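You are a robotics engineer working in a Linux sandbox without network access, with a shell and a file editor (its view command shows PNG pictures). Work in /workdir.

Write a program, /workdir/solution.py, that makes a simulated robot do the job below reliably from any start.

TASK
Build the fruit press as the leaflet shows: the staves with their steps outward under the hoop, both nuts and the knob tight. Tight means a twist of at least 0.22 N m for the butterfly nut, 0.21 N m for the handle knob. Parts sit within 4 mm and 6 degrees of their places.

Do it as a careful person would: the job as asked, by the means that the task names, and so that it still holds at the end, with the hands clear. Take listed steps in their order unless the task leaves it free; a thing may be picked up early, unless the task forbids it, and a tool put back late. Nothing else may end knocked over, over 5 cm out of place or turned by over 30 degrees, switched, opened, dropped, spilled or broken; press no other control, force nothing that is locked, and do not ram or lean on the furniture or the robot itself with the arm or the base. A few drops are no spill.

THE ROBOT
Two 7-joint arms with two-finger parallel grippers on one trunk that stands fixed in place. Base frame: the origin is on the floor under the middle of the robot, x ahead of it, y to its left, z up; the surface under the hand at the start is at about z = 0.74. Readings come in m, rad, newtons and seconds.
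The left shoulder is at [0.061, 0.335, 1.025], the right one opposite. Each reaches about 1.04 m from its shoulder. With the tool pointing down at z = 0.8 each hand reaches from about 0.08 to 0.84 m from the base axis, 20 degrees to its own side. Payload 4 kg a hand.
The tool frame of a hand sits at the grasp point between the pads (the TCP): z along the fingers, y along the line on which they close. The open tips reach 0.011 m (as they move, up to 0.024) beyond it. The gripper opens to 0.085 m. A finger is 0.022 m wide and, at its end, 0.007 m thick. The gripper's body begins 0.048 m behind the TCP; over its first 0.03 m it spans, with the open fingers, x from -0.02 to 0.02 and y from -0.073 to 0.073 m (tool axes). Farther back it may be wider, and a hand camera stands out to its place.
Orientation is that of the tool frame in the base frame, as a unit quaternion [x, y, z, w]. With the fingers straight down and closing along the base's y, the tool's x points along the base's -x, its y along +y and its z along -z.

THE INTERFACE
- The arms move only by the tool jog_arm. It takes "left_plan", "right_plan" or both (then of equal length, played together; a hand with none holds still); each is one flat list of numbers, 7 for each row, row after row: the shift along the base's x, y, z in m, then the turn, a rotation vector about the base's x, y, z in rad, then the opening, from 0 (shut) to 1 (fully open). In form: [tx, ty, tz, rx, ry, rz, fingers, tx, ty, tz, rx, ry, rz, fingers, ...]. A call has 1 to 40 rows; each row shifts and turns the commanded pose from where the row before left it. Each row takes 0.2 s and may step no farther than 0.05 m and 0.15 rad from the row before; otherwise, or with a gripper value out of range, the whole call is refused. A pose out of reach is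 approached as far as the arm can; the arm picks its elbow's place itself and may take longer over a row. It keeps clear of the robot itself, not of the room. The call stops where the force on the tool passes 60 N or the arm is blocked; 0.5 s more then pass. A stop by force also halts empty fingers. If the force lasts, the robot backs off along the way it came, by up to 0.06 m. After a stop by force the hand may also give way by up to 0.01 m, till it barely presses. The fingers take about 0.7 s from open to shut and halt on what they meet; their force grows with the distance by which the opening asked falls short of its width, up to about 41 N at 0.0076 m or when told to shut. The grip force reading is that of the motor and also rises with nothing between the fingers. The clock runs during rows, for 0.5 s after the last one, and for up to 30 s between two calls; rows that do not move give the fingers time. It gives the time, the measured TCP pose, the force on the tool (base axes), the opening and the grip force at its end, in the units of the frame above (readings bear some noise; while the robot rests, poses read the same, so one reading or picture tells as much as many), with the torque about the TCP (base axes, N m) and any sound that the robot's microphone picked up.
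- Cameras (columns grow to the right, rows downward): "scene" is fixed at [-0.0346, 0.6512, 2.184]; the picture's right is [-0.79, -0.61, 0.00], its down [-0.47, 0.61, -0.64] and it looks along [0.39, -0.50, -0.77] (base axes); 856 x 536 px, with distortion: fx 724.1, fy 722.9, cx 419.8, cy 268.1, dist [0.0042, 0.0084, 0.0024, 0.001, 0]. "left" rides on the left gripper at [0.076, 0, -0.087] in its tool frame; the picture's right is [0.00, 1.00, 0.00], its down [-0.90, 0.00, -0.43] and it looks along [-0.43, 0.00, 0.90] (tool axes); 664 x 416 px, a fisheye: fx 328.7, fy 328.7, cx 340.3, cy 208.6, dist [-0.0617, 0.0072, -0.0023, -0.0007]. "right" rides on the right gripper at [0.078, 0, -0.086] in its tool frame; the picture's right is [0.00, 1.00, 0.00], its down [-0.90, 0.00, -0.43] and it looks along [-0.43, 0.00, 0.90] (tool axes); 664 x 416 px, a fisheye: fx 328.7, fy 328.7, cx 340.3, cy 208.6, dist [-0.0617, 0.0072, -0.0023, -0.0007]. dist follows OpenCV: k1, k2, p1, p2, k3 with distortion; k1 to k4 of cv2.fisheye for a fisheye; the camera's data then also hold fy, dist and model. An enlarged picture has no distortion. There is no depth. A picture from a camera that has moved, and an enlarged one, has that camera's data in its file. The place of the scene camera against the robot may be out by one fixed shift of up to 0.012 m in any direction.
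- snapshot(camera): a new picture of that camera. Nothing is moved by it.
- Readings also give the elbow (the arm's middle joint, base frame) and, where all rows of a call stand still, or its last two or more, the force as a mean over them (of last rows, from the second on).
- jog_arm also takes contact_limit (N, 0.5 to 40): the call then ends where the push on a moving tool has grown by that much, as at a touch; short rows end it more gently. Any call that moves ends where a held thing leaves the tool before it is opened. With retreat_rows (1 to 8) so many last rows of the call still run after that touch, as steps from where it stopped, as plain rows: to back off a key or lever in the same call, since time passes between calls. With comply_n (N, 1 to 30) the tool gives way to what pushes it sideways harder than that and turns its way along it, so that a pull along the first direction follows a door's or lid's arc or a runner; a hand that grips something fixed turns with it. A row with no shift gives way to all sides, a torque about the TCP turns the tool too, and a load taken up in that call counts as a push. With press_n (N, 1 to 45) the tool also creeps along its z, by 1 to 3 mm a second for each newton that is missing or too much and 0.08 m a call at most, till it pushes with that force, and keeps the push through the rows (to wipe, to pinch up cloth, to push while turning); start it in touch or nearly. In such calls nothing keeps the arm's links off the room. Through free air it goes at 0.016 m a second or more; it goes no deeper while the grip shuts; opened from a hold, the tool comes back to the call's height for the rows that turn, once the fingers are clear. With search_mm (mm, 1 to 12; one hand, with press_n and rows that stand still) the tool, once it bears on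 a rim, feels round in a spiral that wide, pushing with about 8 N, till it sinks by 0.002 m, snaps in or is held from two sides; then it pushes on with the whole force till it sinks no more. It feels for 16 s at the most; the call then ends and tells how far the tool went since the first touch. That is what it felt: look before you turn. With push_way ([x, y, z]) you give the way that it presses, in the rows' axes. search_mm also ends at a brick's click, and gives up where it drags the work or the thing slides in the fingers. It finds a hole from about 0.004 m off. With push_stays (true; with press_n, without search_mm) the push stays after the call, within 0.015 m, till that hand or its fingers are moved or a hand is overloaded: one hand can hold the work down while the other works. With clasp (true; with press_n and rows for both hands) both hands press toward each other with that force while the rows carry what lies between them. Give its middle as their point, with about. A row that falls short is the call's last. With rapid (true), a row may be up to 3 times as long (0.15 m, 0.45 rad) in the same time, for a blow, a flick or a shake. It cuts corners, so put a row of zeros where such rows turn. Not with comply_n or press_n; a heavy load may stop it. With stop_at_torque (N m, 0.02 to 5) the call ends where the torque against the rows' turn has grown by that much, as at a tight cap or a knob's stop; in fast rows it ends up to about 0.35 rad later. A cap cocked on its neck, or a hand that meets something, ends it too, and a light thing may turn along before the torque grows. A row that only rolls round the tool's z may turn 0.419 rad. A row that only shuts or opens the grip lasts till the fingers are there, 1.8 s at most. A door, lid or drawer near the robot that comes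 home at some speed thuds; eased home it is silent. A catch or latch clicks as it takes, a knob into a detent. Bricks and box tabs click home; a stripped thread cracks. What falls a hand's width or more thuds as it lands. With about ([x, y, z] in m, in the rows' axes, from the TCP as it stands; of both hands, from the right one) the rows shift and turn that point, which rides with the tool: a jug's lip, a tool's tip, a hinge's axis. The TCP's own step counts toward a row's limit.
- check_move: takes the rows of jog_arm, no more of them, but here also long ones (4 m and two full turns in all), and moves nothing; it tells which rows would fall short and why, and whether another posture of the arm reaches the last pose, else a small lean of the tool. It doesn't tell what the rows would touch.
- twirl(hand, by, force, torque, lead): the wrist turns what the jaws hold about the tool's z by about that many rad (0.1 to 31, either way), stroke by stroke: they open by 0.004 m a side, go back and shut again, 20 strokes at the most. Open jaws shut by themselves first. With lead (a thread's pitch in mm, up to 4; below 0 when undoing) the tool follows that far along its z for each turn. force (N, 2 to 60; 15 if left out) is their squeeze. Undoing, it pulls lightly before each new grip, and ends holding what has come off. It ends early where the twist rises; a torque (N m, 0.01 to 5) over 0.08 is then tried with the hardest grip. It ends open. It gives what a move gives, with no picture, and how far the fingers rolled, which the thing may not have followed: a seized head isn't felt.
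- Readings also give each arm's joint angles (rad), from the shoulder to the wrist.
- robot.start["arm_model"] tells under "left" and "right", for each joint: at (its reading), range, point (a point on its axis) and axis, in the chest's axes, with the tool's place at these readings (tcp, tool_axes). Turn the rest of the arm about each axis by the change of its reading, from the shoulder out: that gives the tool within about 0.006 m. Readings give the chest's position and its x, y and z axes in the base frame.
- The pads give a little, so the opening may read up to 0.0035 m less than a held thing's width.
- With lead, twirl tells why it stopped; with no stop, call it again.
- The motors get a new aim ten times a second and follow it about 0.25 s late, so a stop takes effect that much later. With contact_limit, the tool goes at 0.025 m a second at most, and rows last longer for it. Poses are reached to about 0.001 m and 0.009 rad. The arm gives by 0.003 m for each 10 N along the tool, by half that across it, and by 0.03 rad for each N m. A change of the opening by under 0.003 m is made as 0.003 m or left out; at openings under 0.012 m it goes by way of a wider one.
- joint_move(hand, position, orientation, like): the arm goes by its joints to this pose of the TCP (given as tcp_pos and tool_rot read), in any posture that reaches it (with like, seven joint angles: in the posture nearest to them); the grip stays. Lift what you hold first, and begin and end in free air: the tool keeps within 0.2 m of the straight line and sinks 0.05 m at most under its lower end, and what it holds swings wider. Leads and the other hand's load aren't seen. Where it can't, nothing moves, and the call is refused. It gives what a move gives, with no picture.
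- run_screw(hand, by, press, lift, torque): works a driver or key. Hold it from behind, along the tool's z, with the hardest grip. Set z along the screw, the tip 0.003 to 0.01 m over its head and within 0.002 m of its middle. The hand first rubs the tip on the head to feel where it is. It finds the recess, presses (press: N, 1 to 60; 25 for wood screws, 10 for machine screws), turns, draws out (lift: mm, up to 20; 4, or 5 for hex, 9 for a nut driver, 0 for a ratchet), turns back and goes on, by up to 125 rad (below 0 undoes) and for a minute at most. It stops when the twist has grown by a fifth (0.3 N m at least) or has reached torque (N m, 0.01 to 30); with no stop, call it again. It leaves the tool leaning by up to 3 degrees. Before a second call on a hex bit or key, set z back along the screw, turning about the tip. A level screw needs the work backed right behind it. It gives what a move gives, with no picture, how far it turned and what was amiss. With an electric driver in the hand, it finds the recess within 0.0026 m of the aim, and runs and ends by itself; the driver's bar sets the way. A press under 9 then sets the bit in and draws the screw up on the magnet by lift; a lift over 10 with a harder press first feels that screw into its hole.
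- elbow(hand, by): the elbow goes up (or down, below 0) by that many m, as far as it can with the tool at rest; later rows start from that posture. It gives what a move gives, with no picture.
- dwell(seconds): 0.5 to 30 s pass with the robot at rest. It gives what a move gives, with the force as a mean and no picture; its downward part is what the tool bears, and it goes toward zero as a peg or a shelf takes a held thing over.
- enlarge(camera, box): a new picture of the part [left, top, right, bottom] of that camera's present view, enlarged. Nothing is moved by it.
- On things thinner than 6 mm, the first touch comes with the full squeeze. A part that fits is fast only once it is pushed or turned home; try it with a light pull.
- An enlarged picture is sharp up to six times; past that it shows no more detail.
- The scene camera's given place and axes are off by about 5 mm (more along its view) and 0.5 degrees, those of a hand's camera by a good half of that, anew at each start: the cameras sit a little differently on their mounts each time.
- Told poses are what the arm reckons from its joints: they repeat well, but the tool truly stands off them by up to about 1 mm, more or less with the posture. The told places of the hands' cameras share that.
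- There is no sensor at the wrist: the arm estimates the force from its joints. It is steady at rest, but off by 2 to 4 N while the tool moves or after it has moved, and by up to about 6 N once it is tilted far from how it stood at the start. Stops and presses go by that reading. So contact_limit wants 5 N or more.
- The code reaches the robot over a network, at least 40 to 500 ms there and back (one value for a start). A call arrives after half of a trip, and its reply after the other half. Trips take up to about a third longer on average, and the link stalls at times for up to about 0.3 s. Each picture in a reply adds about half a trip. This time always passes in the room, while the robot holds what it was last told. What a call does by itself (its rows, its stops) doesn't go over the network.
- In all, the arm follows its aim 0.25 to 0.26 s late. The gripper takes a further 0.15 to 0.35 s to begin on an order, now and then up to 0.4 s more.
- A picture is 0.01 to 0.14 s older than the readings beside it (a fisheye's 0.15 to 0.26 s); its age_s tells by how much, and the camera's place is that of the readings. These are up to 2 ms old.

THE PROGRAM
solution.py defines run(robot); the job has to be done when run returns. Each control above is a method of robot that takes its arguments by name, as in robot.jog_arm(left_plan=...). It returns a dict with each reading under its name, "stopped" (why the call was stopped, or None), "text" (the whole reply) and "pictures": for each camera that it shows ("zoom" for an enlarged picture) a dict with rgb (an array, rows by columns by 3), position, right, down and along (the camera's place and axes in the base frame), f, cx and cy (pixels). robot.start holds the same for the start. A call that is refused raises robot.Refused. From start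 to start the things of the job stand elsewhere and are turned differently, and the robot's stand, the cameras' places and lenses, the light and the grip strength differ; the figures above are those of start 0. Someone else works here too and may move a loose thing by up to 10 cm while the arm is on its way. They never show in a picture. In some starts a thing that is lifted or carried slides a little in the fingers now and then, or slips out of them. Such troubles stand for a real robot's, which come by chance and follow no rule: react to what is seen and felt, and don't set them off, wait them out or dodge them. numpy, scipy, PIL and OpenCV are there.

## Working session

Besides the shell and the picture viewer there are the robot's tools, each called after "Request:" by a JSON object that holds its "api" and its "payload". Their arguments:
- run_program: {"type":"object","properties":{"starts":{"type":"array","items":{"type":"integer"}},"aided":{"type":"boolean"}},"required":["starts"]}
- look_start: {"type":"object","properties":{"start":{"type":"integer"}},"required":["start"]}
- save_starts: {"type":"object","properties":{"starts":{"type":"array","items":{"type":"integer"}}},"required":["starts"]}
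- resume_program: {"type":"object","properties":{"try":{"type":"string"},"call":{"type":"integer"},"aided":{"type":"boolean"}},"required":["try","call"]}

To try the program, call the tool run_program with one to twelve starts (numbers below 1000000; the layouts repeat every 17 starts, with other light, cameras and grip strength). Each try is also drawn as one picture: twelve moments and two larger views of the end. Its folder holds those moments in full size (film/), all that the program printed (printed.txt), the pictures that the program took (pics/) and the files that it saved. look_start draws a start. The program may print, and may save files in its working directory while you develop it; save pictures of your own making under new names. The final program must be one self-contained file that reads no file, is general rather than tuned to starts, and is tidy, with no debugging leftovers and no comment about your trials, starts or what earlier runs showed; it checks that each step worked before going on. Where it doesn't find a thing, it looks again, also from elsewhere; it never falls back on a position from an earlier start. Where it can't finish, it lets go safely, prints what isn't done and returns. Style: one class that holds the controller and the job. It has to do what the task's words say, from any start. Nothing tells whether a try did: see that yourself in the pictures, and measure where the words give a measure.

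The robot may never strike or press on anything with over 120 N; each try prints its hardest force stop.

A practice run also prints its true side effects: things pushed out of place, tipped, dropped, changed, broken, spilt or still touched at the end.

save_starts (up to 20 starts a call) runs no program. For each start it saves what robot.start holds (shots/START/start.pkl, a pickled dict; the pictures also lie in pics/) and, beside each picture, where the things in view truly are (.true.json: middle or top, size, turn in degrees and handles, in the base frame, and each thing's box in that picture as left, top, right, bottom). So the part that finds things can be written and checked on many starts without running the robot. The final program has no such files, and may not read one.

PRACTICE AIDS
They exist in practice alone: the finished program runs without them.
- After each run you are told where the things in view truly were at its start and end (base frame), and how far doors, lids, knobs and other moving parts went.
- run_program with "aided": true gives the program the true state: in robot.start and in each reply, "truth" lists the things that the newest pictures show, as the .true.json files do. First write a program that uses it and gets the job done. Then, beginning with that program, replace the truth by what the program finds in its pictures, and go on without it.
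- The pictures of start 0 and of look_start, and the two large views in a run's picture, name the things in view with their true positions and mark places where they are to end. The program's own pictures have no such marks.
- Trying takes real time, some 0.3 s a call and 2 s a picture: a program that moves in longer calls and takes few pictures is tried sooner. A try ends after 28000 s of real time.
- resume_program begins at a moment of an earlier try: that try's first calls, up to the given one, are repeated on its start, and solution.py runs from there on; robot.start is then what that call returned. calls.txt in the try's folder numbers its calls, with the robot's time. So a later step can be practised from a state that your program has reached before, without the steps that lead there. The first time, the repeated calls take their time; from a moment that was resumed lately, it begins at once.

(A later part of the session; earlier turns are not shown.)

```bash
cd /workdir && wc -l src/*.py && cat dev/build.sh && cat src/a_geometry.py src/b_shapes.py
```

```text
  167 src/a_geometry.py
  252 src/b_shapes.py
  288 src/c_pictures.py
  796 src/d_builder.py
 1503 total
#!/bin/bash
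# build.sh [final | extra.py]
cd /workdir
if [ "$1" = final ]; then cat src/[a-z]_*.py > solution.py; else cat src/[a-z]_*.py dev/debug.py $1 > solution.py; fi
python3 -m py_compile solution.py && wc -l solution.py
"""Builds the table-top fruit press from its loose parts, in the leaflet's order.

Every part has a small solid model. The hand cameras first find the parts by colour and outline; the
models' edges are then fitted to enlarged pictures before each grasp and before each insertion, so that
the held part and its seat are always measured against each other in one picture.

A pose is a 4x4 matrix. Models are written in mm, everything else is in m, rad and N.
"""
import functools
import itertools
from types import SimpleNamespace as Record

import cv2
import numpy as np
from numpy.linalg import inv, norm
from scipy.spatial import ConvexHull, KDTree
from scipy.spatial.transform import Rotation

MM = 0.001
DEG = np.pi / 180


# ---------------------------------------------------------------- poses

def pose(x=0.0, y=0.0, z=0.0, rx=0.0, ry=0.0, rz=0.0):
    """The pose with this position and rotation vector."""
    matrix = np.eye(4)
    matrix[:3, :3] = Rotation.from_rotvec((rx, ry, rz)).as_matrix()
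    matrix[:3, 3] = x, y, z
    return matrix


def numbers(matrix):
    """Position and rotation vector of a pose."""
    return np.r_[matrix[:3, 3], Rotation.from_matrix(matrix[:3, :3]).as_rotvec()]


def pose_of_axes(position, x, y, z):
    return pose(*position, *Rotation.from_matrix(np.column_stack((x, y, z))).as_rotvec())


def apply(matrix, points):
    return np.asarray(points) @ matrix[:3, :3].T + matrix[:3, 3]


def unit(vectors):
    return vectors / np.maximum(norm(vectors, axis=-1, keepdims=True), 1e-12)


def wrap(angle):
    return (angle + np.pi) % (2 * np.pi) - np.pi


def heading(vector):
    return np.arctan2(vector[1], vector[0])


def raised(matrix, height):
    return pose(z=height) @ matrix


def grid(*axes):
    return np.stack(np.meshgrid(*axes, indexing="ij"), -1).reshape(-1, len(axes))


DOWN = pose(rx=np.pi)
HALF_TURN = pose(rz=np.pi)


# ---------------------------------------------------------------- solid models

def rectangle(x0, x1, y0, y1, z):
    return np.array([(x0, y0, z), (x1, y0, z), (x1, y1, z), (x0, y1, z)], float)


def circle(radius, z, x=0.0, corners=48):
    angles = np.arange(corners) * 2 * np.pi / corners
    return np.column_stack((x + radius * np.cos(angles), radius * np.sin(angles), np.full(corners, z)))


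def loft(sections, colour=None, rims=None, sides=True, hole=False, solid=True, rounded=False, turn=0.0):
    """A convex body (or a hole) through cross-sections that run counter-clockwise, from the bottom up.

    Its edges are rows of: start, end, the normals of both faces, and whether it shows only as an outline.
    """
    here = apply(pose(rz=turn), np.array(sections) * MM)
    ahead = np.roll(here, -1, 1)
    count = here.shape[1]
    walls = unit(np.cross((ahead - here)[:-1] + (ahead - here)[1:], np.diff(here + ahead, axis=0)))
    walls *= -1 if hole else 1
    lid = np.tile(unit(np.cross(here[-1], ahead[-1]).sum(0)), (1, count, 1))
    faces = np.concatenate((walls[:1] if hole else -lid, walls, lid))
    edges = [np.zeros((0, 13))]
    for k in range(len(here)) if rims is None else rims:
        edges.append(np.column_stack((here[k], ahead[k], faces[k], faces[k + 1], np.full(count, rounded))))
    for k in range(len(walls) if sides and not hole else 0):
        edges.append(np.column_stack((here[k], here[k + 1], walls[k], np.roll(walls[k], 1, 0),
                                      np.full(count, count > 12))))
    corners = here[:, ::max(1, count // 24)].reshape(-1, 3) if solid and not hole else None
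    return Record(edges=np.vstack(edges), corners=corners, colour=colour)


def box(x0, x1, y0, y1, z0, z1, colour=None, **options):
    return loft([rectangle(x0, x1, y0, y1, z) for z in (z0, z1)], colour, **options)


def lathe(profile, colour=None, x=0.0, corners=48, **options):
    return loft([circle(radius, z, x, corners) for radius, z in profile], colour, **options)


def plate(outline, y0, y1, colour=None, **options):
    """A flat body with this outline in x and z, between two planes of y."""
    return loft([[(x, y, z) for x, z in outline] for y in (y1, y0)], colour, **options)


def model(pieces, spacing=2.0):
    """Joins pieces: points along their edges for the pictures, and convex hulls for sight and clearance."""
    edges = np.vstack([piece.edges for piece in pieces])
    counts = np.maximum(1, np.round(norm(edges[:, 3:6] - edges[:, :3], axis=1) / (spacing * MM))).astype(int)
    along = np.concatenate([(np.arange(count) + 0.5) / count for count in counts])
    edges = np.repeat(edges, counts, 0)
    spans = edges[:, 3:6] - edges[:, :3]
    solids = [piece for piece in pieces if piece.corners is not None]
    hulls = [np.unique(ConvexHull(piece.corners).equations.round(6), axis=0) for piece in solids]
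    points = edges[:, :3] + along[:, None] * spans
    low, high = points.min(0), points.max(0)
    bulk = np.vstack([points] + [piece.corners for piece in solids])
    bulk = bulk[np.unique(np.floor(bulk / (4 * MM)), axis=0, return_index=True)[1]]
    return Record(points=points, tangents=unit(spans), normals=edges[:, 6:12].reshape(-1, 2, 3),
                  smooth=edges[:, 12] > 0, solids=solids, bulk=bulk, planes=np.vstack(hulls),
                  firsts=np.cumsum([0] + [len(hull) for hull in hulls[:-1]]),
                  low=low, high=high, middle=(low + high) / 2, radius=norm(high - low) / 2)


def distances(shape, points):
    """How far each point is outside each solid of a model (negative inside)."""
    return np.maximum.reduceat(points @ shape.planes[:, :3].T + shape.planes[:, 3], shape.firsts, axis=1)


def skin(shape, count, random):
    """Points and normals, evenly strewn over the coloured surface of a model."""
    hulls = [ConvexHull(solid.corners) for solid in shape.solids if solid.colour is not None]
    triangles = np.vstack([hull.points[hull.simplices] for hull in hulls])
    normals = np.vstack([hull.equations[:, :3] for hull in hulls])
    areas = norm(np.cross(triangles[:, 1] - triangles[:, 0], triangles[:, 2] - triangles[:, 0]), axis=1)
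    chosen = np.searchsorted(np.cumsum(areas), (np.arange(count) + 0.5) / count * areas.sum())
    points = (random.dirichlet((1, 1, 1), count)[:, :, None] * triangles[chosen]).sum(1)
    bare = distances(shape, points + 0.3 * MM * normals[chosen]).min(1) > 0
    return points[bare], normals[chosen][bare]


def hidden(shape, points, eye):
    """Which points the model hides from the eye, all in the model's frame."""
    rays = eye - points
    share = np.clip(((shape.middle - points) * rays).sum(1) / (rays * rays).sum(1), 0, 1)
    result = norm(points + share[:, None] * rays - shape.middle, axis=1) < shape.radius
    if result.any():
        points, rays = points[result] + 0.3 * MM * unit(rays[result]), rays[result]
        slope = rays @ shape.planes[:, :3].T
        slope[np.abs(slope) < 1e-12] = 1e-12
        crossing = -(points @ shape.planes[:, :3].T + shape.planes[:, 3] + 0.1 * MM) / slope
        enters = np.maximum.reduceat(np.where(slope < 0, crossing, 0), shape.firsts, axis=1)
        leaves = np.minimum.reduceat(np.where(slope > 0, crossing, 1), shape.firsts, axis=1)
        result[result] = (np.maximum(enters, 0) < np.minimum(leaves, 1)).any(1)
    return result


# ---------------------------------------------------------------- the parts

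POST = 98.1
SLOT_ANGLES = (18 + 36 * np.arange(10)) * DEG
BOTH_ENDS = (0, np.pi)


def basin_model():
    """The posts stand on its x axis and the spout points along -y."""
    pieces = [lathe([(81.8, 0), (86, 24)], "red", corners=96),
              lathe([(82, 5), (82, 24)], corners=96, hole=True, rims=[1]),
              lathe([(74.2, 5), (74.2, 27.8)], corners=96, rims=[1], sides=False, solid=False),
              lathe([(41.8, 5), (41.8, 27.8)], hole=True, rims=[1]),
              box(-15, 15, -117, -84, 8, 16, "red", rims=[1], sides=False)]
    for angle in SLOT_ANGLES:
        pieces.append(loft([rectangle(49.92, 61.23, -14.13, 14.13, 26.3), rectangle(48.75, 62.4, -15.3, 15.3, 27.8)],
                           hole=True, turn=angle))
    for end in BOTH_ENDS:
        pieces += [box(80, 112, -20, 20, 0, 5, "red", rims=[1], sides=False, turn=end),
                   lathe([(11, 4), (11, 26)], "red", POST, 16, rims=[], sides=False, turn=end),
                   lathe([(6.9, 26), (6.9, 140)], None, POST, 24, rims=[1], turn=end),
                   lathe([(4, 140), (4, 177.3), (3.2, 178.3)], None, POST, 24, rims=[2], turn=end)]
    return model(pieces, 2.5)


def stave_model():
    """Its step faces +y."""
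    top = [rectangle(-14, 14, -5.5, 0.9, 79), rectangle(-14, 14, -5.5, 0.9, 95), rectangle(-11.4, 11.4, -5.5, -3, 102)]
    return model([box(-14, 14, -5.5, 5.5, 0, 79, "wood"), loft(top, "wood", rims=[1, 2])], 2)


def hoop_model():
    """Its lugs lie on the y axis."""
    pieces = [lathe([(62.1, 0), (62.1, 15.5)], corners=96, solid=False, rounded=True),
              lathe([(59.1, 0), (59.1, 15.5)], corners=96, hole=True, rounded=True)]
    pieces += [box(-6.8, 6.8, 62, 83.8, 0.5, 14, "red", rounded=True, turn=end) for end in BOTH_ENDS]
    pieces += [box(59.5, 61.3, -8, 8, 0.3, 15.2, "red", rims=[], sides=False, turn=k * 15 * DEG) for k in range(24)]
    return model(pieces, 2)


def beam_model():
    """The beam along x, with the press plate below it and the screw above."""
    pieces = [box(-112, 112, -16, 16, 40, 62, "wood"),
              lathe([(46, 0), (46, 14)], "wood"),
              lathe([(13.4, 62), (13.4, 67)], corners=6, turn=30 * DEG),
              lathe([(6, 67), (6, 85.5)], corners=16, rims=[], sides=False),
              lathe([(10, 85.5), (10, 88.7)], corners=32),
              box(-5, 5, -5, 5, 88.7, 98),
              lathe([(4, 100), (4, 111.3), (3.2, 112.3)], corners=24, rims=[2])]
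    pieces += [lathe([(4.76, 40), (4.76, 62)], None, POST, 24, hole=True, rims=[1], turn=end) for end in BOTH_ENDS]
    return model(pieces, 1.5)


def handle_model():
    pieces = [lathe([(13, 0), (13, 12)], "red", corners=32), box(-5.1, 5.1, -5.1, 5.1, 0, 12, hole=True, rims=[1])]
    for end in BOTH_ENDS:
        pieces += [lathe([(6, 0), (8.9, 3), (8.9, 9), (6, 12)], "red", 58.2, 24, rims=[1, 2, 3], turn=end),
                   box(10, 58, -5.8, 5.8, 2.5, 9.3, "red", turn=end)]
    return model(pieces, 1)


def nut_model():
    wing = [(7, 3), (12.6, 3.7), (18.8, 12), (18.8, 20), (12.7, 20), (7, 10.7)]
    pieces = [lathe([(9, 0), (7.5, 10.7)], "brass", corners=32),
              lathe([(4.4, 0), (4.4, 10.7)], corners=24, hole=True, rims=[1])]
    return model(pieces + [plate(wing, -1.8, 1.8, "brass", turn=end) for end in BOTH_ENDS], 0.7)


def knob_model():
    flutes = 1 + 0.028 * np.cos(np.arange(48) * np.pi / 2)
    profile = [(14.95, 0), (14.95, 15), (14.07, 18.3), (9, 21.4)]
    return model([loft([circle(radius * flutes, z) for radius, z in profile], "black", rims=[0, 2, 3])], 1)


SHAPES = {"basin": basin_model(), "stave": stave_model(), "hoop": hoop_model(), "beam": beam_model(),
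          "handle": handle_model(), "nut": nut_model(), "knob": knob_model(),
          "rack": model([box(-94, 94, -17, 17, 0, 19, "wood")]),
          "leaflet": model([plate([(0, 0), (175, 0), (141, 265)], -211, 211, "paper")], 10)}


# ---------------------------------------------------------------- the robot

HANDS = ("left", "right")
SIDE = {"left": 1, "right": -1}
SHOULDER = {hand: np.array([0.061, 0.335 * SIDE[hand], 1.025]) for hand in HANDS}
UPPER_ARM, FOREARM, WRIST_TO_TCP = 0.4208, 0.3143, 0.3095
FULL_WIDTH = 0.0852
NOMINAL_MOUNT = pose_of_axes((0.0764, 0, -0.0863), (0, 1, 0), (-0.9026, 0, -0.4305), (-0.4305, 0, 0.9026))


def tip_reach(width):
    """How far the fingertips stand beyond the TCP at this opening."""
    return (11 + 57.15 * (np.cos(np.arcsin(width / (114.3 * MM) - 0.1)) - 0.764)) * MM


@functools.lru_cache(maxsize=256)
def gripper_model(width, whole=True):
    """The fingers at this opening, in the tool frame; whole adds the wrist and what it carries."""
    half, tip = width / MM / 2, tip_reach(width) / MM
    root = tip - 37.4
    pieces = [loft([rectangle(-20, 20, -45, 45, -98), rectangle(-20, 20, -45, 45, -80),
                    rectangle(-20, 20, -12, 12, -47)])]
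    for end in BOTH_ENDS:
        pieces += [loft([rectangle(-x, x, half, half + 6.6, z) for x, z in ((11, root), (11, tip - 3), (8, tip))],
                        turn=end),
                   box(-8, 8, half + 6.6, half + 15.5, root, tip - 7, turn=end),
                   loft([rectangle(-19.5, 19.5, 6, 19, -72), rectangle(-19.5, 19.5, half, half + 13, root)], turn=end),
                   loft([rectangle(-14, 14, 40, 70, -75), rectangle(-14, 14, half, half + 31, root)], turn=end)]
    if whole:
        pieces += [lathe([(40, -300), (40, -96)], corners=12), box(38, 102, -14, 14, -118, -80),
                   box(-56, -30, -20, 20, -118, -82), box(0, 83, -56, 56, -167, -142)]
    return model(pieces, 6)


def pads_model():
    """The wide-open pads in detail, from which a hand camera learns how it sits on its mount."""
    arc = [(6.3 + 4.7 * np.cos(angle), 6.3 + 4.7 * np.sin(angle)) for angle in np.linspace(0, np.pi / 2, 5)]
    outline = [(-11, -26.4), (11, -26.4)] + arc + [(-x, z) for x, z in reversed(arc)]
    pieces = []
    for end in BOTH_ENDS:
        pieces += [plate(outline, 44.16, 49.2, sides=False, turn=end),
                   plate(outline, 42.6, 44.16, rims=[1], sides=False, turn=end)]
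    for piece in pieces:
        piece.edges = piece.edges[np.maximum(piece.edges[:, 2], piece.edges[:, 5]) > -20 * MM]
    return model(pieces, 1)


def strain(hand, tool):
    """How awkward a pose is for the arm with its elbow up; infinite where it is out of reach."""
    wrist = tool[:3, 3] - WRIST_TO_TCP * tool[:3, 2] - SHOULDER[hand]
    stretch, tilt = norm(wrist), np.arccos(np.clip(-tool[2, 2], -1, 1))
    if not 0.3 < stretch < 0.728 or tilt > 58 * DEG:
        return np.inf
    outward = wrist / stretch
    foot = (UPPER_ARM ** 2 - FOREARM ** 2 + stretch ** 2) / (2 * stretch)
    elbow = foot * outward + np.sqrt(UPPER_ARM ** 2 - foot ** 2) * unit((0, 0, 1) - outward[2] * outward)
    forearm = unit(wrist - elbow) @ tool[:3, :3]
    bend, roll = np.arccos(forearm[2]), abs(heading(forearm))
    if not 0.35 < bend < 1.97 or roll > 2.65:
        return np.inf
    return 1.5 * tilt + 0.1 * roll + 2 * max(0, roll - 2.1) + 30 * max(0, stretch - 0.69) + 3 * max(0, bend - 1.85)


def drawn_in(hand, tool):
    """The pose itself if the arm reaches it, or else the first that it does on the way to its shoulder."""
    inward = unit((SHOULDER[hand] - tool[:3, 3]) * (1, 1, 0))
    nearer = (pose(*inward * distance) @ tool for distance in np.arange(0, 0.25, 0.005))
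    return next((option for option in nearer if np.isfinite(strain(hand, option))), tool)


def ascent(hand, tool, height):
    """The way up from a pose to a height: straight up, and inward where the arm's reach demands it."""
    rise = max(0.0, height - tool[2, 3])
    if np.isfinite(strain(hand, raised(tool, rise))):
        return [raised(tool, rise)]
    return [drawn_in(hand, raised(tool, part)) for part in np.linspace(0, rise, 2 + int(rise / 0.05))[1:]]


def tilt_and_swing(hand, tool, roll=0.0):
    """An orientation as a tilt from straight down and a heading, wound so that the wrist is near this roll."""
    axis = np.cross((0, 0, -1), tool[:3, 2])
    tilt = unit(axis) * np.arctan2(norm(axis), -tool[2, 2])
    bearing = heading(tool[:3, 3] - WRIST_TO_TCP * tool[:3, 2] - SHOULDER[hand]) + roll
    return np.r_[tilt[:2], bearing + wrap(heading(pose(0, 0, 0, *-tilt)[:3, :3] @ tool[:3, 0]) - bearing)]


def roll_of(hand, tool):
    """How far the wrist is wound counter-clockwise, seen from above, from the middle of its range."""
    return wrap(tilt_and_swing(hand, tool)[2] - heading(tool[:3, 3] - WRIST_TO_TCP * tool[:3, 2] - SHOULDER[hand]))


def glide(hand, start, goal, roll, pace):
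    """Poses, one for each row, that ease from start to goal without winding the wrist past its end."""
    first = np.r_[start[:3, 3], tilt_and_swing(hand, start, roll)]
    change = np.r_[goal[:3, 3], tilt_and_swing(hand, goal)] - first
    if abs(wrap(change[5])) < 0.3:
        change[5] = wrap(change[5])
    rows = max(norm(change[:3]) / pace, norm(change[3:]) / 0.135, 1)
    count = int(rows + 2.99) if rows > 1 else 1
    speeds = np.minimum(np.minimum(np.arange(count) + 1, count - np.arange(count)), 3)
    states = first + np.cumsum(speeds)[:, None] / speeds.sum() * change
    return [pose(*state[:5]) @ pose(rz=state[5]) @ DOWN for state in states]


# ---------------------------------------------------------------- how the parts are held and where they go

def grasp(centre, yaw, tilt, depth, width, final=True, cost=0.0):
    """Pads that meet a part round centre and close along its y turned by yaw; their tips go depth farther (mm).

    A final grasp is good for fitting the part; the others serve only to move it.
    """
    place = pose(*np.array(centre) * MM, rz=yaw * DEG) @ pose(ry=tilt * DEG) @ DOWN
    beyond = (depth - 5.7 * abs(np.sin(2 * tilt * DEG))) * MM
    return Record(place=place @ pose(z=beyond - tip_reach(width * MM)), width=width * MM, final=final, cost=cost)


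def fallen_grasps(height, yaws, depth, width):
    """Steep grasps, for a part that lies on its side or on its head."""
    return [grasp((0, 0, height), yaw + flip, sign * tilt, depth, width, False, 0.5)
            for yaw in yaws for flip in FLIPS for sign in (1, -1) for tilt in (35, 45, 55, 70, 90, 110, 135)]


TILTS = (0, 6, -6, 12, -12, 18, -18, 25, -25)
FLIPS = (0, 180)
GRASPS = {
    "stave": [grasp((0, -2.3, 91.5), flip, tilt, 10.5, 6.4) for flip in FLIPS for tilt in TILTS]
    + [grasp((0, -1, 88), 90 + flip, tilt, 10.5, 28, False, 0.5) for flip in FLIPS for tilt in TILTS]
    + fallen_grasps(62, [90], 3, 28) + fallen_grasps(35, [90], 3, 28) + fallen_grasps(62, [0], 9, 11),
    "hoop": [grasp((0, 75.5 * end, 7.5), -90 * end + flip, tilt, 5.5, 13.6, not flip)
             for end in (1, -1) for flip in FLIPS for tilt in TILTS],
    "beam": [grasp((26 * np.cos(flip * DEG), 0, 52), flip, tilt, 9, 32) for flip in FLIPS for tilt in TILTS],
    "handle": [grasp((0, 0, 6.5), flip + yaw, tilt, 4.5, 26, cost=abs(yaw) / 10)
               for flip in FLIPS for yaw in (0, 20, -20) for tilt in TILTS],
    "nut": [grasp((0, 0, 16), 90 + flip, tilt, 7, 37.6, not tilt) for flip in FLIPS for tilt in TILTS]
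    + [grasp((0, 0, 6), flip, tilt, 3, 17, False, 0.5) for flip in FLIPS for tilt in TILTS]
    + fallen_grasps(15, [90], 3, 37.6),
    "knob": [grasp((0, 0, 9), yaw, tilt, 6, 29.7, not tilt) for yaw in range(15, 360, 30) for tilt in TILTS]
    + fallen_grasps(9, range(15, 180, 30), 6, 29.7),
    "basin": [grasp((63.2 * np.cos(yaw * DEG), 63.2 * np.sin(yaw * DEG), 18), yaw + 90 + flip, 0, 7, 45.6)
              for yaw in range(0, 360, 10) for flip in FLIPS],
}

# A nut runs down its stud by the tips of its wings; round its hub, the pads' edges can drive the wings hard.
HUB_GRASPS = [grasp((0, 0, 6), flip, 0, 3, 17) for flip in FLIPS]

SLOTS = [pose(rz=angle) @ pose(55.57 * MM, 0, 9 * MM, rz=-90 * DEG) for angle in SLOT_ANGLES]
RACK_SLOTS = [pose(36 * MM * k, 0, 5 * MM) for k in range(-2, 3)]
UPRIGHT, LYING = [np.eye(4)], [pose(rx=90 * DEG), pose(rx=-90 * DEG)]
ANY_WAY = np.arange(0, 360, 15) * DEG

# The leaflet's steps: what is done, with which kind of part, and every way it may sit, in the basin's frame.
STEPS = (("the five staves away from the spout", "stave", SLOTS[:5]),
         ("the five staves on the spout's side", "stave", SLOTS[5:]),
         ("the hoop", "hoop", [pose(z=88 * MM, rz=end) for end in BOTH_ENDS]),
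         ("the beam", "beam", [pose(z=100 * MM, rz=end) for end in BOTH_ENDS]),
         ("the butterfly nuts", "nut", [pose(x * MM, 0, 162 * MM, rz=yaw) for x in (POST, -POST) for yaw in ANY_WAY]),
         ("the handle", "handle", [pose(z=188.5 * MM, rz=end) for end in BOTH_ENDS]),
         ("the knob", "knob", [pose(z=200.3 * MM, rz=yaw) for yaw in ANY_WAY[::2]]))

THREADED, REVERSIBLE = ("nut", "knob"), ("hoop", "handle")
PITCH, THREAD_LENGTH = 1.25 * MM, 7.3 * MM
TWIST = 0.45

# For each part: the height above its seat at which it begins to engage.
ENTRY = {"stave": 18.8 * MM, "hoop": 23 * MM, "beam": 38.3 * MM, "nut": 16.3 * MM, "handle": 24 * MM, "knob": 12 * MM}

# For each thing: the colour by which it is sought, and the headings that are tried, in degrees.
LOOKS = {"leaflet": ("paper", range(-30, 31, 3)), "basin": ("red", range(0, 360, 6)), "beam": ("wood", range(0, 180, 5)),
         "rack": ("wood", range(0, 180, 5)), "hoop": ("red", range(0, 180, 6)), "handle": ("red", range(0, 180, 6)),
         "stave": ("wood", range(0, 360, 6)), "nut": ("brass", range(0, 180, 10)), "knob": ("black", (0, 15))}
```

```bash
cd /workdir && cat src/c_pictures.py
```

```text
# ---------------------------------------------------------------- pictures

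def make_view(picture, mount, width):
    """A picture with its camera's true pose and the features in which edges and colours are sought."""
    told = pose_of_axes(picture["position"], picture["right"], picture["down"], picture["along"])
    tool = told @ inv(NOMINAL_MOUNT)
    red, green, blue = cv2.split(np.log(cv2.GaussianBlur(picture["rgb"].astype(np.float32), (0, 0), 0.8) + 20))
    return Record(tool=tool, camera=tool @ mount, width=width, f=picture["f"], centre=(picture["cx"], picture["cy"]),
                  fisheye=picture["dist"][:4] if picture.get("model") == "fisheye" else None,
                  features=np.dstack(((red + green + blue) / 3, 1.5 * (red - green), 1.5 * (green - blue))))


def project(view, points):
    """Pixels of points that are given in the base frame."""
    local = apply(inv(view.camera), points)
    if view.fisheye is None:
        scale = 1 / np.maximum(local[:, 2], 1e-4)
    else:
        radius = np.maximum(np.hypot(local[:, 0], local[:, 1]), 1e-9)
        angle = np.arctan2(radius, local[:, 2])
        scale = angle * np.polyval([*view.fisheye[::-1], 1], np.minimum(angle, 1.3) ** 2) / radius
    return local[:, :2] * scale[:, None] * view.f + view.centre


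def in_picture(view, pixels):
    inside = ((pixels > 4) & (pixels < np.array(view.features.shape[1::-1]) - 5)).all(1)
    return inside if view.fisheye is None else inside & (norm(pixels - view.centre, axis=1) < 0.94 * view.f)


def visible_edges(view, bodies, blockers):
    """Points and tangents of those edges of the bodies that the camera sees. A body is a model and its pose."""
    eye = view.camera[:3, 3]
    points, tangents = [], []
    for shape, place in bodies:
        facing = np.einsum("ijk,ik->ij", shape.normals, unit(apply(inv(place), eye) - shape.points))
        seen = np.where(shape.smooth, facing.prod(1) < 0, facing.max(1) > 0.02)
        points.append(apply(place, shape.points[seen]))
        tangents.append(shape.tangents[seen] @ place[:3, :3].T)
    points, tangents = np.vstack(points), np.vstack(tangents)
    keep = in_picture(view, project(view, points)) & (norm(np.cross(tangents, unit(points - eye)), axis=1) > 0.25)
    for shape, place in bodies + blockers:
        keep[keep] = ~hidden(shape, apply(inv(place), points[keep]), apply(inv(place), eye))
    return points[keep], tangents[keep]


def edge_strengths(view, points, tangents, frame, span):
    """The picture's contrast within span pixels across each edge, and how the edge shifts as the frame moves."""
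    pixels = project(view, points)
    along = unit(project(view, points + 1e-4 * tangents) - pixels)
    across = along[:, ::-1] * (-1, 1)
    axes = frame[:3, :3].T
    motions = [*axes, *(np.cross(axis, points - frame[:3, 3]) for axis in axes)]
    shifts = np.column_stack([((project(view, points + 1e-5 * motion) - pixels) * across).sum(1) / 1e-5
                              for motion in motions])
    line = pixels[:, None] + np.arange(-span - 1, span + 2)[:, None] * across[:, None]
    values = sum(cv2.remap(view.features, (line + side * along[:, None]).astype(np.float32), None, cv2.INTER_LINEAR,
                           borderMode=cv2.BORDER_REPLICATE) for side in (-2, 0, 2)) / 3
    return norm(values[:, 2:] - values[:, :-2], axis=2), shifts


def ridges(strengths):
    """The strengths with all but their clear local maxima set to zero."""
    inner = strengths[:, 1:-1]
    return np.pad(inner * ((inner >= strengths[:, :-2]) & (inner > strengths[:, 2:]) & (inner > 0.03)), ((0, 0), (1, 1)))


def telling_edges(shifts, limits):
    """Indices of 400 edge points, drawn so that every way of moving is witnessed by equally many."""
    travel = shifts * limits
    leverage = np.cumsum((travel @ inv(travel.T @ travel + len(travel) * np.eye(6)) * travel).sum(1))
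    return np.searchsorted(leverage, (np.arange(400) + 0.5) / 400 * leverage[-1])


def vote(strengths, shifts, limits, tolerance):
    """The motion, within the limits, that brings most edges onto contrast."""
    span = strengths.shape[1] // 2
    travel = limits * np.percentile(np.abs(shifts), 80, axis=0)
    step = max(1.5, tolerance, travel.max() / 15)
    counts = (travel / step).astype(int) * (travel >= np.sort(travel)[-3])
    motions = grid(*(np.linspace(-limit, limit, 2 * count + 1) * (count > 0) for limit, count in zip(limits, counts)))
    reward = np.minimum(ridges(strengths) / 0.15, 1)
    reward = np.max([np.roll(reward, k, 1) * np.exp(-0.5 * (k / step) ** 2) for k in range(-8, 9)], axis=0)
    columns = (motions.astype(np.float32) @ shifts.T.astype(np.float32) + span + 0.5).astype(np.int32)
    total = reward[np.arange(len(shifts)), np.clip(columns, 0, 2 * span)].mean(1)
    return motions[np.argmax(total - 0.02 * ((motions / limits) ** 2).sum(1))]


def nearest_edges(strengths):
    """Offset, in pixels, and weight of the most likely edge on each line."""
    span = strengths.shape[1] // 2
    offsets = np.arange(-span, span + 1)
    peaks = ridges(strengths)
    best = np.clip(np.argmax(np.sqrt(peaks) * np.exp(-1.4 * (offsets / span) ** 2), axis=1), 1, 2 * span - 1)
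    rows = np.arange(len(best))
    before, top, after = (strengths[rows, best + k] for k in (-1, 0, 1))
    fraction = np.clip(0.5 * (before - after) / np.minimum(before - 2 * top + after, -1e-9), -0.5, 0.5)
    return offsets[best] + fraction, np.minimum(peaks[rows, best] / 0.15, 1)


def fit_edges(views, bodies, blockers, frame, limits):
    """Moves bodies as one, by about the limits along and round the frame's axes at most, to match the views.

    Returns that motion, in the base frame, and the share of the visible edges that the pictures bear out.
    """
    limits = np.array(limits, float)
    motion = np.zeros(6)
    for stage, reach in enumerate((None, 5, 3.4, 2.5, 2.5)):
        if stage < 2:
            begun = frame @ pose(*motion) @ inv(frame)
            moved = [(shape, begun @ place) for shape, place in bodies]
            sights = [(view, *visible_edges(view, moved, blockers(view))) for view in views]
            sights = [sight for sight in sights if len(sight[1]) > 20]
            if not sights:
                return np.eye(4), 0.0
            tolerance = max(1.2, *(0.3 * MM * view.f / norm(points - view.camera[:3, 3], axis=1).mean()
                                   for view, points, _ in sights))
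        if stage == 0:
            farthest = max(np.abs(edge_strengths(*sight, frame, 1)[1] * limits).sum(1).max() for sight in sights)
            reach = min(110, 8 + farthest) / tolerance
        now = frame @ pose(*motion)
        since = now @ inv(frame) @ inv(begun)
        found = [edge_strengths(view, apply(since, points), tangents, now, round(reach * tolerance))
                 for view, points, tangents in sights]
        strengths, shifts = (np.vstack(part) for part in zip(*found))
        telling = telling_edges(shifts, limits)
        if stage == 0:
            motion = vote(strengths[telling], shifts[telling], limits, tolerance)
            continue
        offsets, weights = nearest_edges(strengths)
        prior, step = (6 * tolerance / limits) ** 2, np.zeros(6)
        for _ in range(6):
            trust = weights / (1 + ((offsets - shifts @ step) / (reach * tolerance / 4)) ** 2) ** 1.5
            step = np.linalg.solve(shifts.T @ (shifts * trust[:, None]) + np.diag(prior),
                                   shifts.T @ (trust * offsets) - prior * motion)
        motion = numbers(pose(*motion) @ pose(*step))
    agreed = (weights > 0) & (np.abs(offsets - shifts @ step) < tolerance)
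    return frame @ pose(*motion) @ inv(frame), agreed[telling].mean()


# ---------------------------------------------------------------- maps of the table

TABLE = 0.74
CELL = 2 * MM
MAP_X, MAP_Y = np.arange(0.2, 1.0, CELL), np.arange(-0.72, 0.64, CELL)
LEVELS = (4 * MM, 10 * MM, 50 * MM)


def stands(place):
    """Whether a thing at this place stands upright on the table."""
    return place[2, 2] > np.cos(3 * DEG) and abs(place[2, 3] - TABLE) < 4 * MM


def outline_mask(view, bodies, margin):
    """The pixels that the bodies cover, widened by a margin."""
    mask = np.zeros(view.features.shape[:2], np.uint8)
    for shape, place in bodies:
        for solid in shape.solids:
            corners = solid.corners
            if len(corners) <= 12:
                corners = np.vstack([(corners[:, None] * share + corners * (1 - share)).reshape(-1, 3)
                                     for share in (0, 0.25, 0.5)])
            pixels = project(view, apply(place, corners))
            cv2.fillConvexPoly(mask, cv2.convexHull(pixels.round().astype(np.int32)), 1)
    return cv2.dilate(mask, np.ones((2 * margin + 1, 2 * margin + 1), np.uint8)) > 0


def add_maps(view):
    """Gives a wide view its colour pictures, and the pixel and weight of every map cell at each level."""
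    shape = len(MAP_X), len(MAP_Y)
    view.cells, view.weights = [], []
    for level in LEVELS:
        points = grid(MAP_X, MAP_Y, [TABLE + level])
        pixels = project(view, points)
        view.cells.append(pixels.reshape(*shape, 2).astype(np.float32))
        weights = in_picture(view, pixels) * (0.3 / norm(points - view.camera[:3, 3], axis=1)) ** 4
        view.weights.append(weights.reshape(shape).astype(np.float32))
    view.fingers = outline_mask(view, [(gripper_model(view.width, False), view.tool)], 10)
    on_table = (view.weights[0] > 0) & (np.abs(MAP_X - 0.6) < 0.15)[:, None] & (np.abs(MAP_Y) < 0.55)
    columns, rows = view.cells[0][on_table].astype(int).T
    grey = np.median(view.features[rows, columns][~view.fingers[rows, columns]], axis=0)
    luma, redness, yellowness = cv2.split(view.features - grey)
    luma = luma - cv2.medianBlur(np.clip(luma * 40 + 128, 0, 255).astype(np.uint8), 61) / np.float32(40) + 3.2
    warm = np.clip((redness + yellowness - 0.25) / 0.5, 0, 1)
    view.colours = {"red": np.clip((redness - 0.25) / 0.4, 0, 1), "wood": np.clip((yellowness - 0.2) / 0.3, 0, 1),
                    "brass": np.clip((yellowness - 0.4 * redness - 0.1) / 0.3, 0, 1), "warm": warm,
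                    "black": np.clip((-luma - 0.1) / 0.35, 0, 1) * (1 - warm), "paper": np.clip(luma / 0.15, -1, 1)}
    return view


def colour_maps(views, colour, known):
    """At each level, how strongly the views show this colour at each cell; known bodies are left out."""
    total, weight = np.zeros((2, len(LEVELS), len(MAP_X), len(MAP_Y)), np.float32)
    for view in views:
        clear = (~(view.fingers | outline_mask(view, known, 3))).astype(np.float32)
        for k, cells in enumerate(view.cells):
            both = cv2.remap(np.dstack((view.colours[colour] * clear, clear)), cells, None, cv2.INTER_LINEAR)
            total[k] += both[..., 0] * view.weights[k]
            weight[k] += both[..., 1] * view.weights[k]
    return total / (weight + 0.02)


def stencil(bodies):
    """At each level, square pictures that are positive inside the bodies' coloured solids and negative round them."""
    reach = max(norm(apply(place, shape.points)[:, :2], axis=1).max() for shape, place in bodies)
    steps = np.arange(-int(reach / CELL) - 7, int(reach / CELL) + 8) * CELL
    gap = np.full((len(LEVELS), len(steps), len(steps)), 1.0)
    for k, (shape, place) in itertools.product(range(len(LEVELS)), bodies):
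        coloured = [solid.colour is not None for solid in shape.solids]
        gaps = distances(shape, apply(inv(place), grid(steps, steps, [LEVELS[k]])))[:, coloured].min(1)
        gap[k] = np.minimum(gap[k], gaps.reshape(gap[k].shape))
    inside = (gap < 0) & (gap > -8 * MM)
    outside = (gap > 4 * MM) & (gap < 12 * MM) & inside.any((1, 2), keepdims=True)
    return (inside / inside.sum() - outside / outside.sum()).astype(np.float32)


def best_matches(maps, stencils, yaws, allowed, count):
    """The best few (score, pose) of stencils on maps, at least 2 cm apart."""
    middle = (stencils.shape[1] - 1) / 2
    best, best_yaw = np.full(allowed.shape, -1, np.float32), np.zeros(allowed.shape)
    for yaw in yaws:
        turn = cv2.getRotationMatrix2D((middle, middle), yaw / DEG, 1)
        score = sum(cv2.filter2D(level, -1, cv2.warpAffine(kernel, turn, kernel.shape), borderType=cv2.BORDER_CONSTANT)
                    for level, kernel in zip(maps, stencils) if kernel.any())
        best_yaw[score > best] = yaw
        best = np.maximum(best, score)
    best[~allowed] = -1
    matches = []
    for _ in range(count):
        row, column = np.unravel_index(best.argmax(), best.shape)
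        matches.append((float(best[row, column]), pose(MAP_X[row], MAP_Y[column], TABLE, rz=best_yaw[row, column])))
        cv2.circle(best, (int(column), int(row)), 10, -1, -1)
    return matches


def colour_evidence(view, colour, known, tabletop):
    """A picture that is 1 on this colour and -1 on others, and 0 off the table and wherever known bodies are."""
    columns, rows = view.cells[0][tabletop & (view.weights[0] > 0)].round().astype(int).T
    free = np.zeros(view.fingers.shape, np.uint8)
    free[rows, columns] = 1
    free = cv2.morphologyEx(free, cv2.MORPH_CLOSE, np.ones((5, 5), np.uint8)) > 0
    free &= ~(view.fingers | outline_mask(view, known, 1))
    return ((2 * view.colours[colour] - 1) * free).astype(np.float32)


def outline_scores(views, evidence, surface, positions, turns):
    """For many poses at once, how much more of the sought colour than of others their outlines enclose."""
    points, normals = (np.swapaxes(turns.as_matrix() @ vectors.T, 1, 2) for vectors in surface)
    points = points + positions[:, None]
    scores = -np.maximum(TABLE - 2 * MM - points[..., 2].min(1), 0) / 0.03
    for view, picture in zip(views, evidence):
        pixels = project(view, points.reshape(-1, 3)).reshape(len(points), -1, 2).astype(np.float32)
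        facing = np.maximum((normals * unit(view.camera[:3, 3] - positions)[:, None]).sum(2), 0)
        scores += (cv2.remap(picture, pixels, None, cv2.INTER_LINEAR) * facing).mean(1) * 4 / len(views)
    return scores


def fit_outline(views, evidence, shape, seeds, random):
    """Poses in any attitude whose outlines enclose the colour best, bred from random ones that touch the seed points."""
    points, normals = skin(shape, 260, random)
    surface = points - shape.middle, normals
    turns = Rotation.from_quat(random.normal(size=(1500, 4)))
    positions = random.choice(seeds, len(turns)) - turns.apply(random.choice(surface[0], len(turns)))
    scores = outline_scores(views, evidence, surface, positions, turns)
    for count, rounds, step in ((300, 20, 0.5), (100, 40, 0.3), (40, 80, 0.15), (20, 60, 0.05)):
        best = np.argsort(-scores)[:count]
        positions, turns, scores = positions[best], turns[best], scores[best]
        for _ in range(rounds):
            change = random.normal(size=(count, 6)) * step * random.random((count, 6)) ** 2
            tried = positions + change[:, :3] * shape.radius / 2, turns * Rotation.from_rotvec(2 * change[:, 3:])
            gained = outline_scores(views, evidence, surface, *tried)
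            better = (gained > scores)[:, None]
            positions, scores = np.where(better, tried[0], positions), np.maximum(gained, scores)
            turns = Rotation.from_quat(np.where(better, tried[1].as_quat(), turns.as_quat()))
    found = []
    for k in np.argsort(-scores):
        place = pose(*positions[k], *turns[k].as_rotvec()) @ pose(*-shape.middle)
        if all(norm(np.abs(place[:3, :3].T @ other[:3, :3]) - np.eye(3)) > 0.3
               or norm(apply(place, shape.middle) - apply(other, shape.middle)) > 0.008 for _, other in found):
            found.append((scores[k], place))
    return found[:3]


def likenesses(shape, place):
    """The pose and those that are turned from it by half a turn about the shape's middle, which look much alike."""
    turns = (np.eye(4), HALF_TURN, DOWN, HALF_TURN @ DOWN)
    return [place @ pose(*shape.middle) @ turn @ pose(*-shape.middle) for turn in turns]
```

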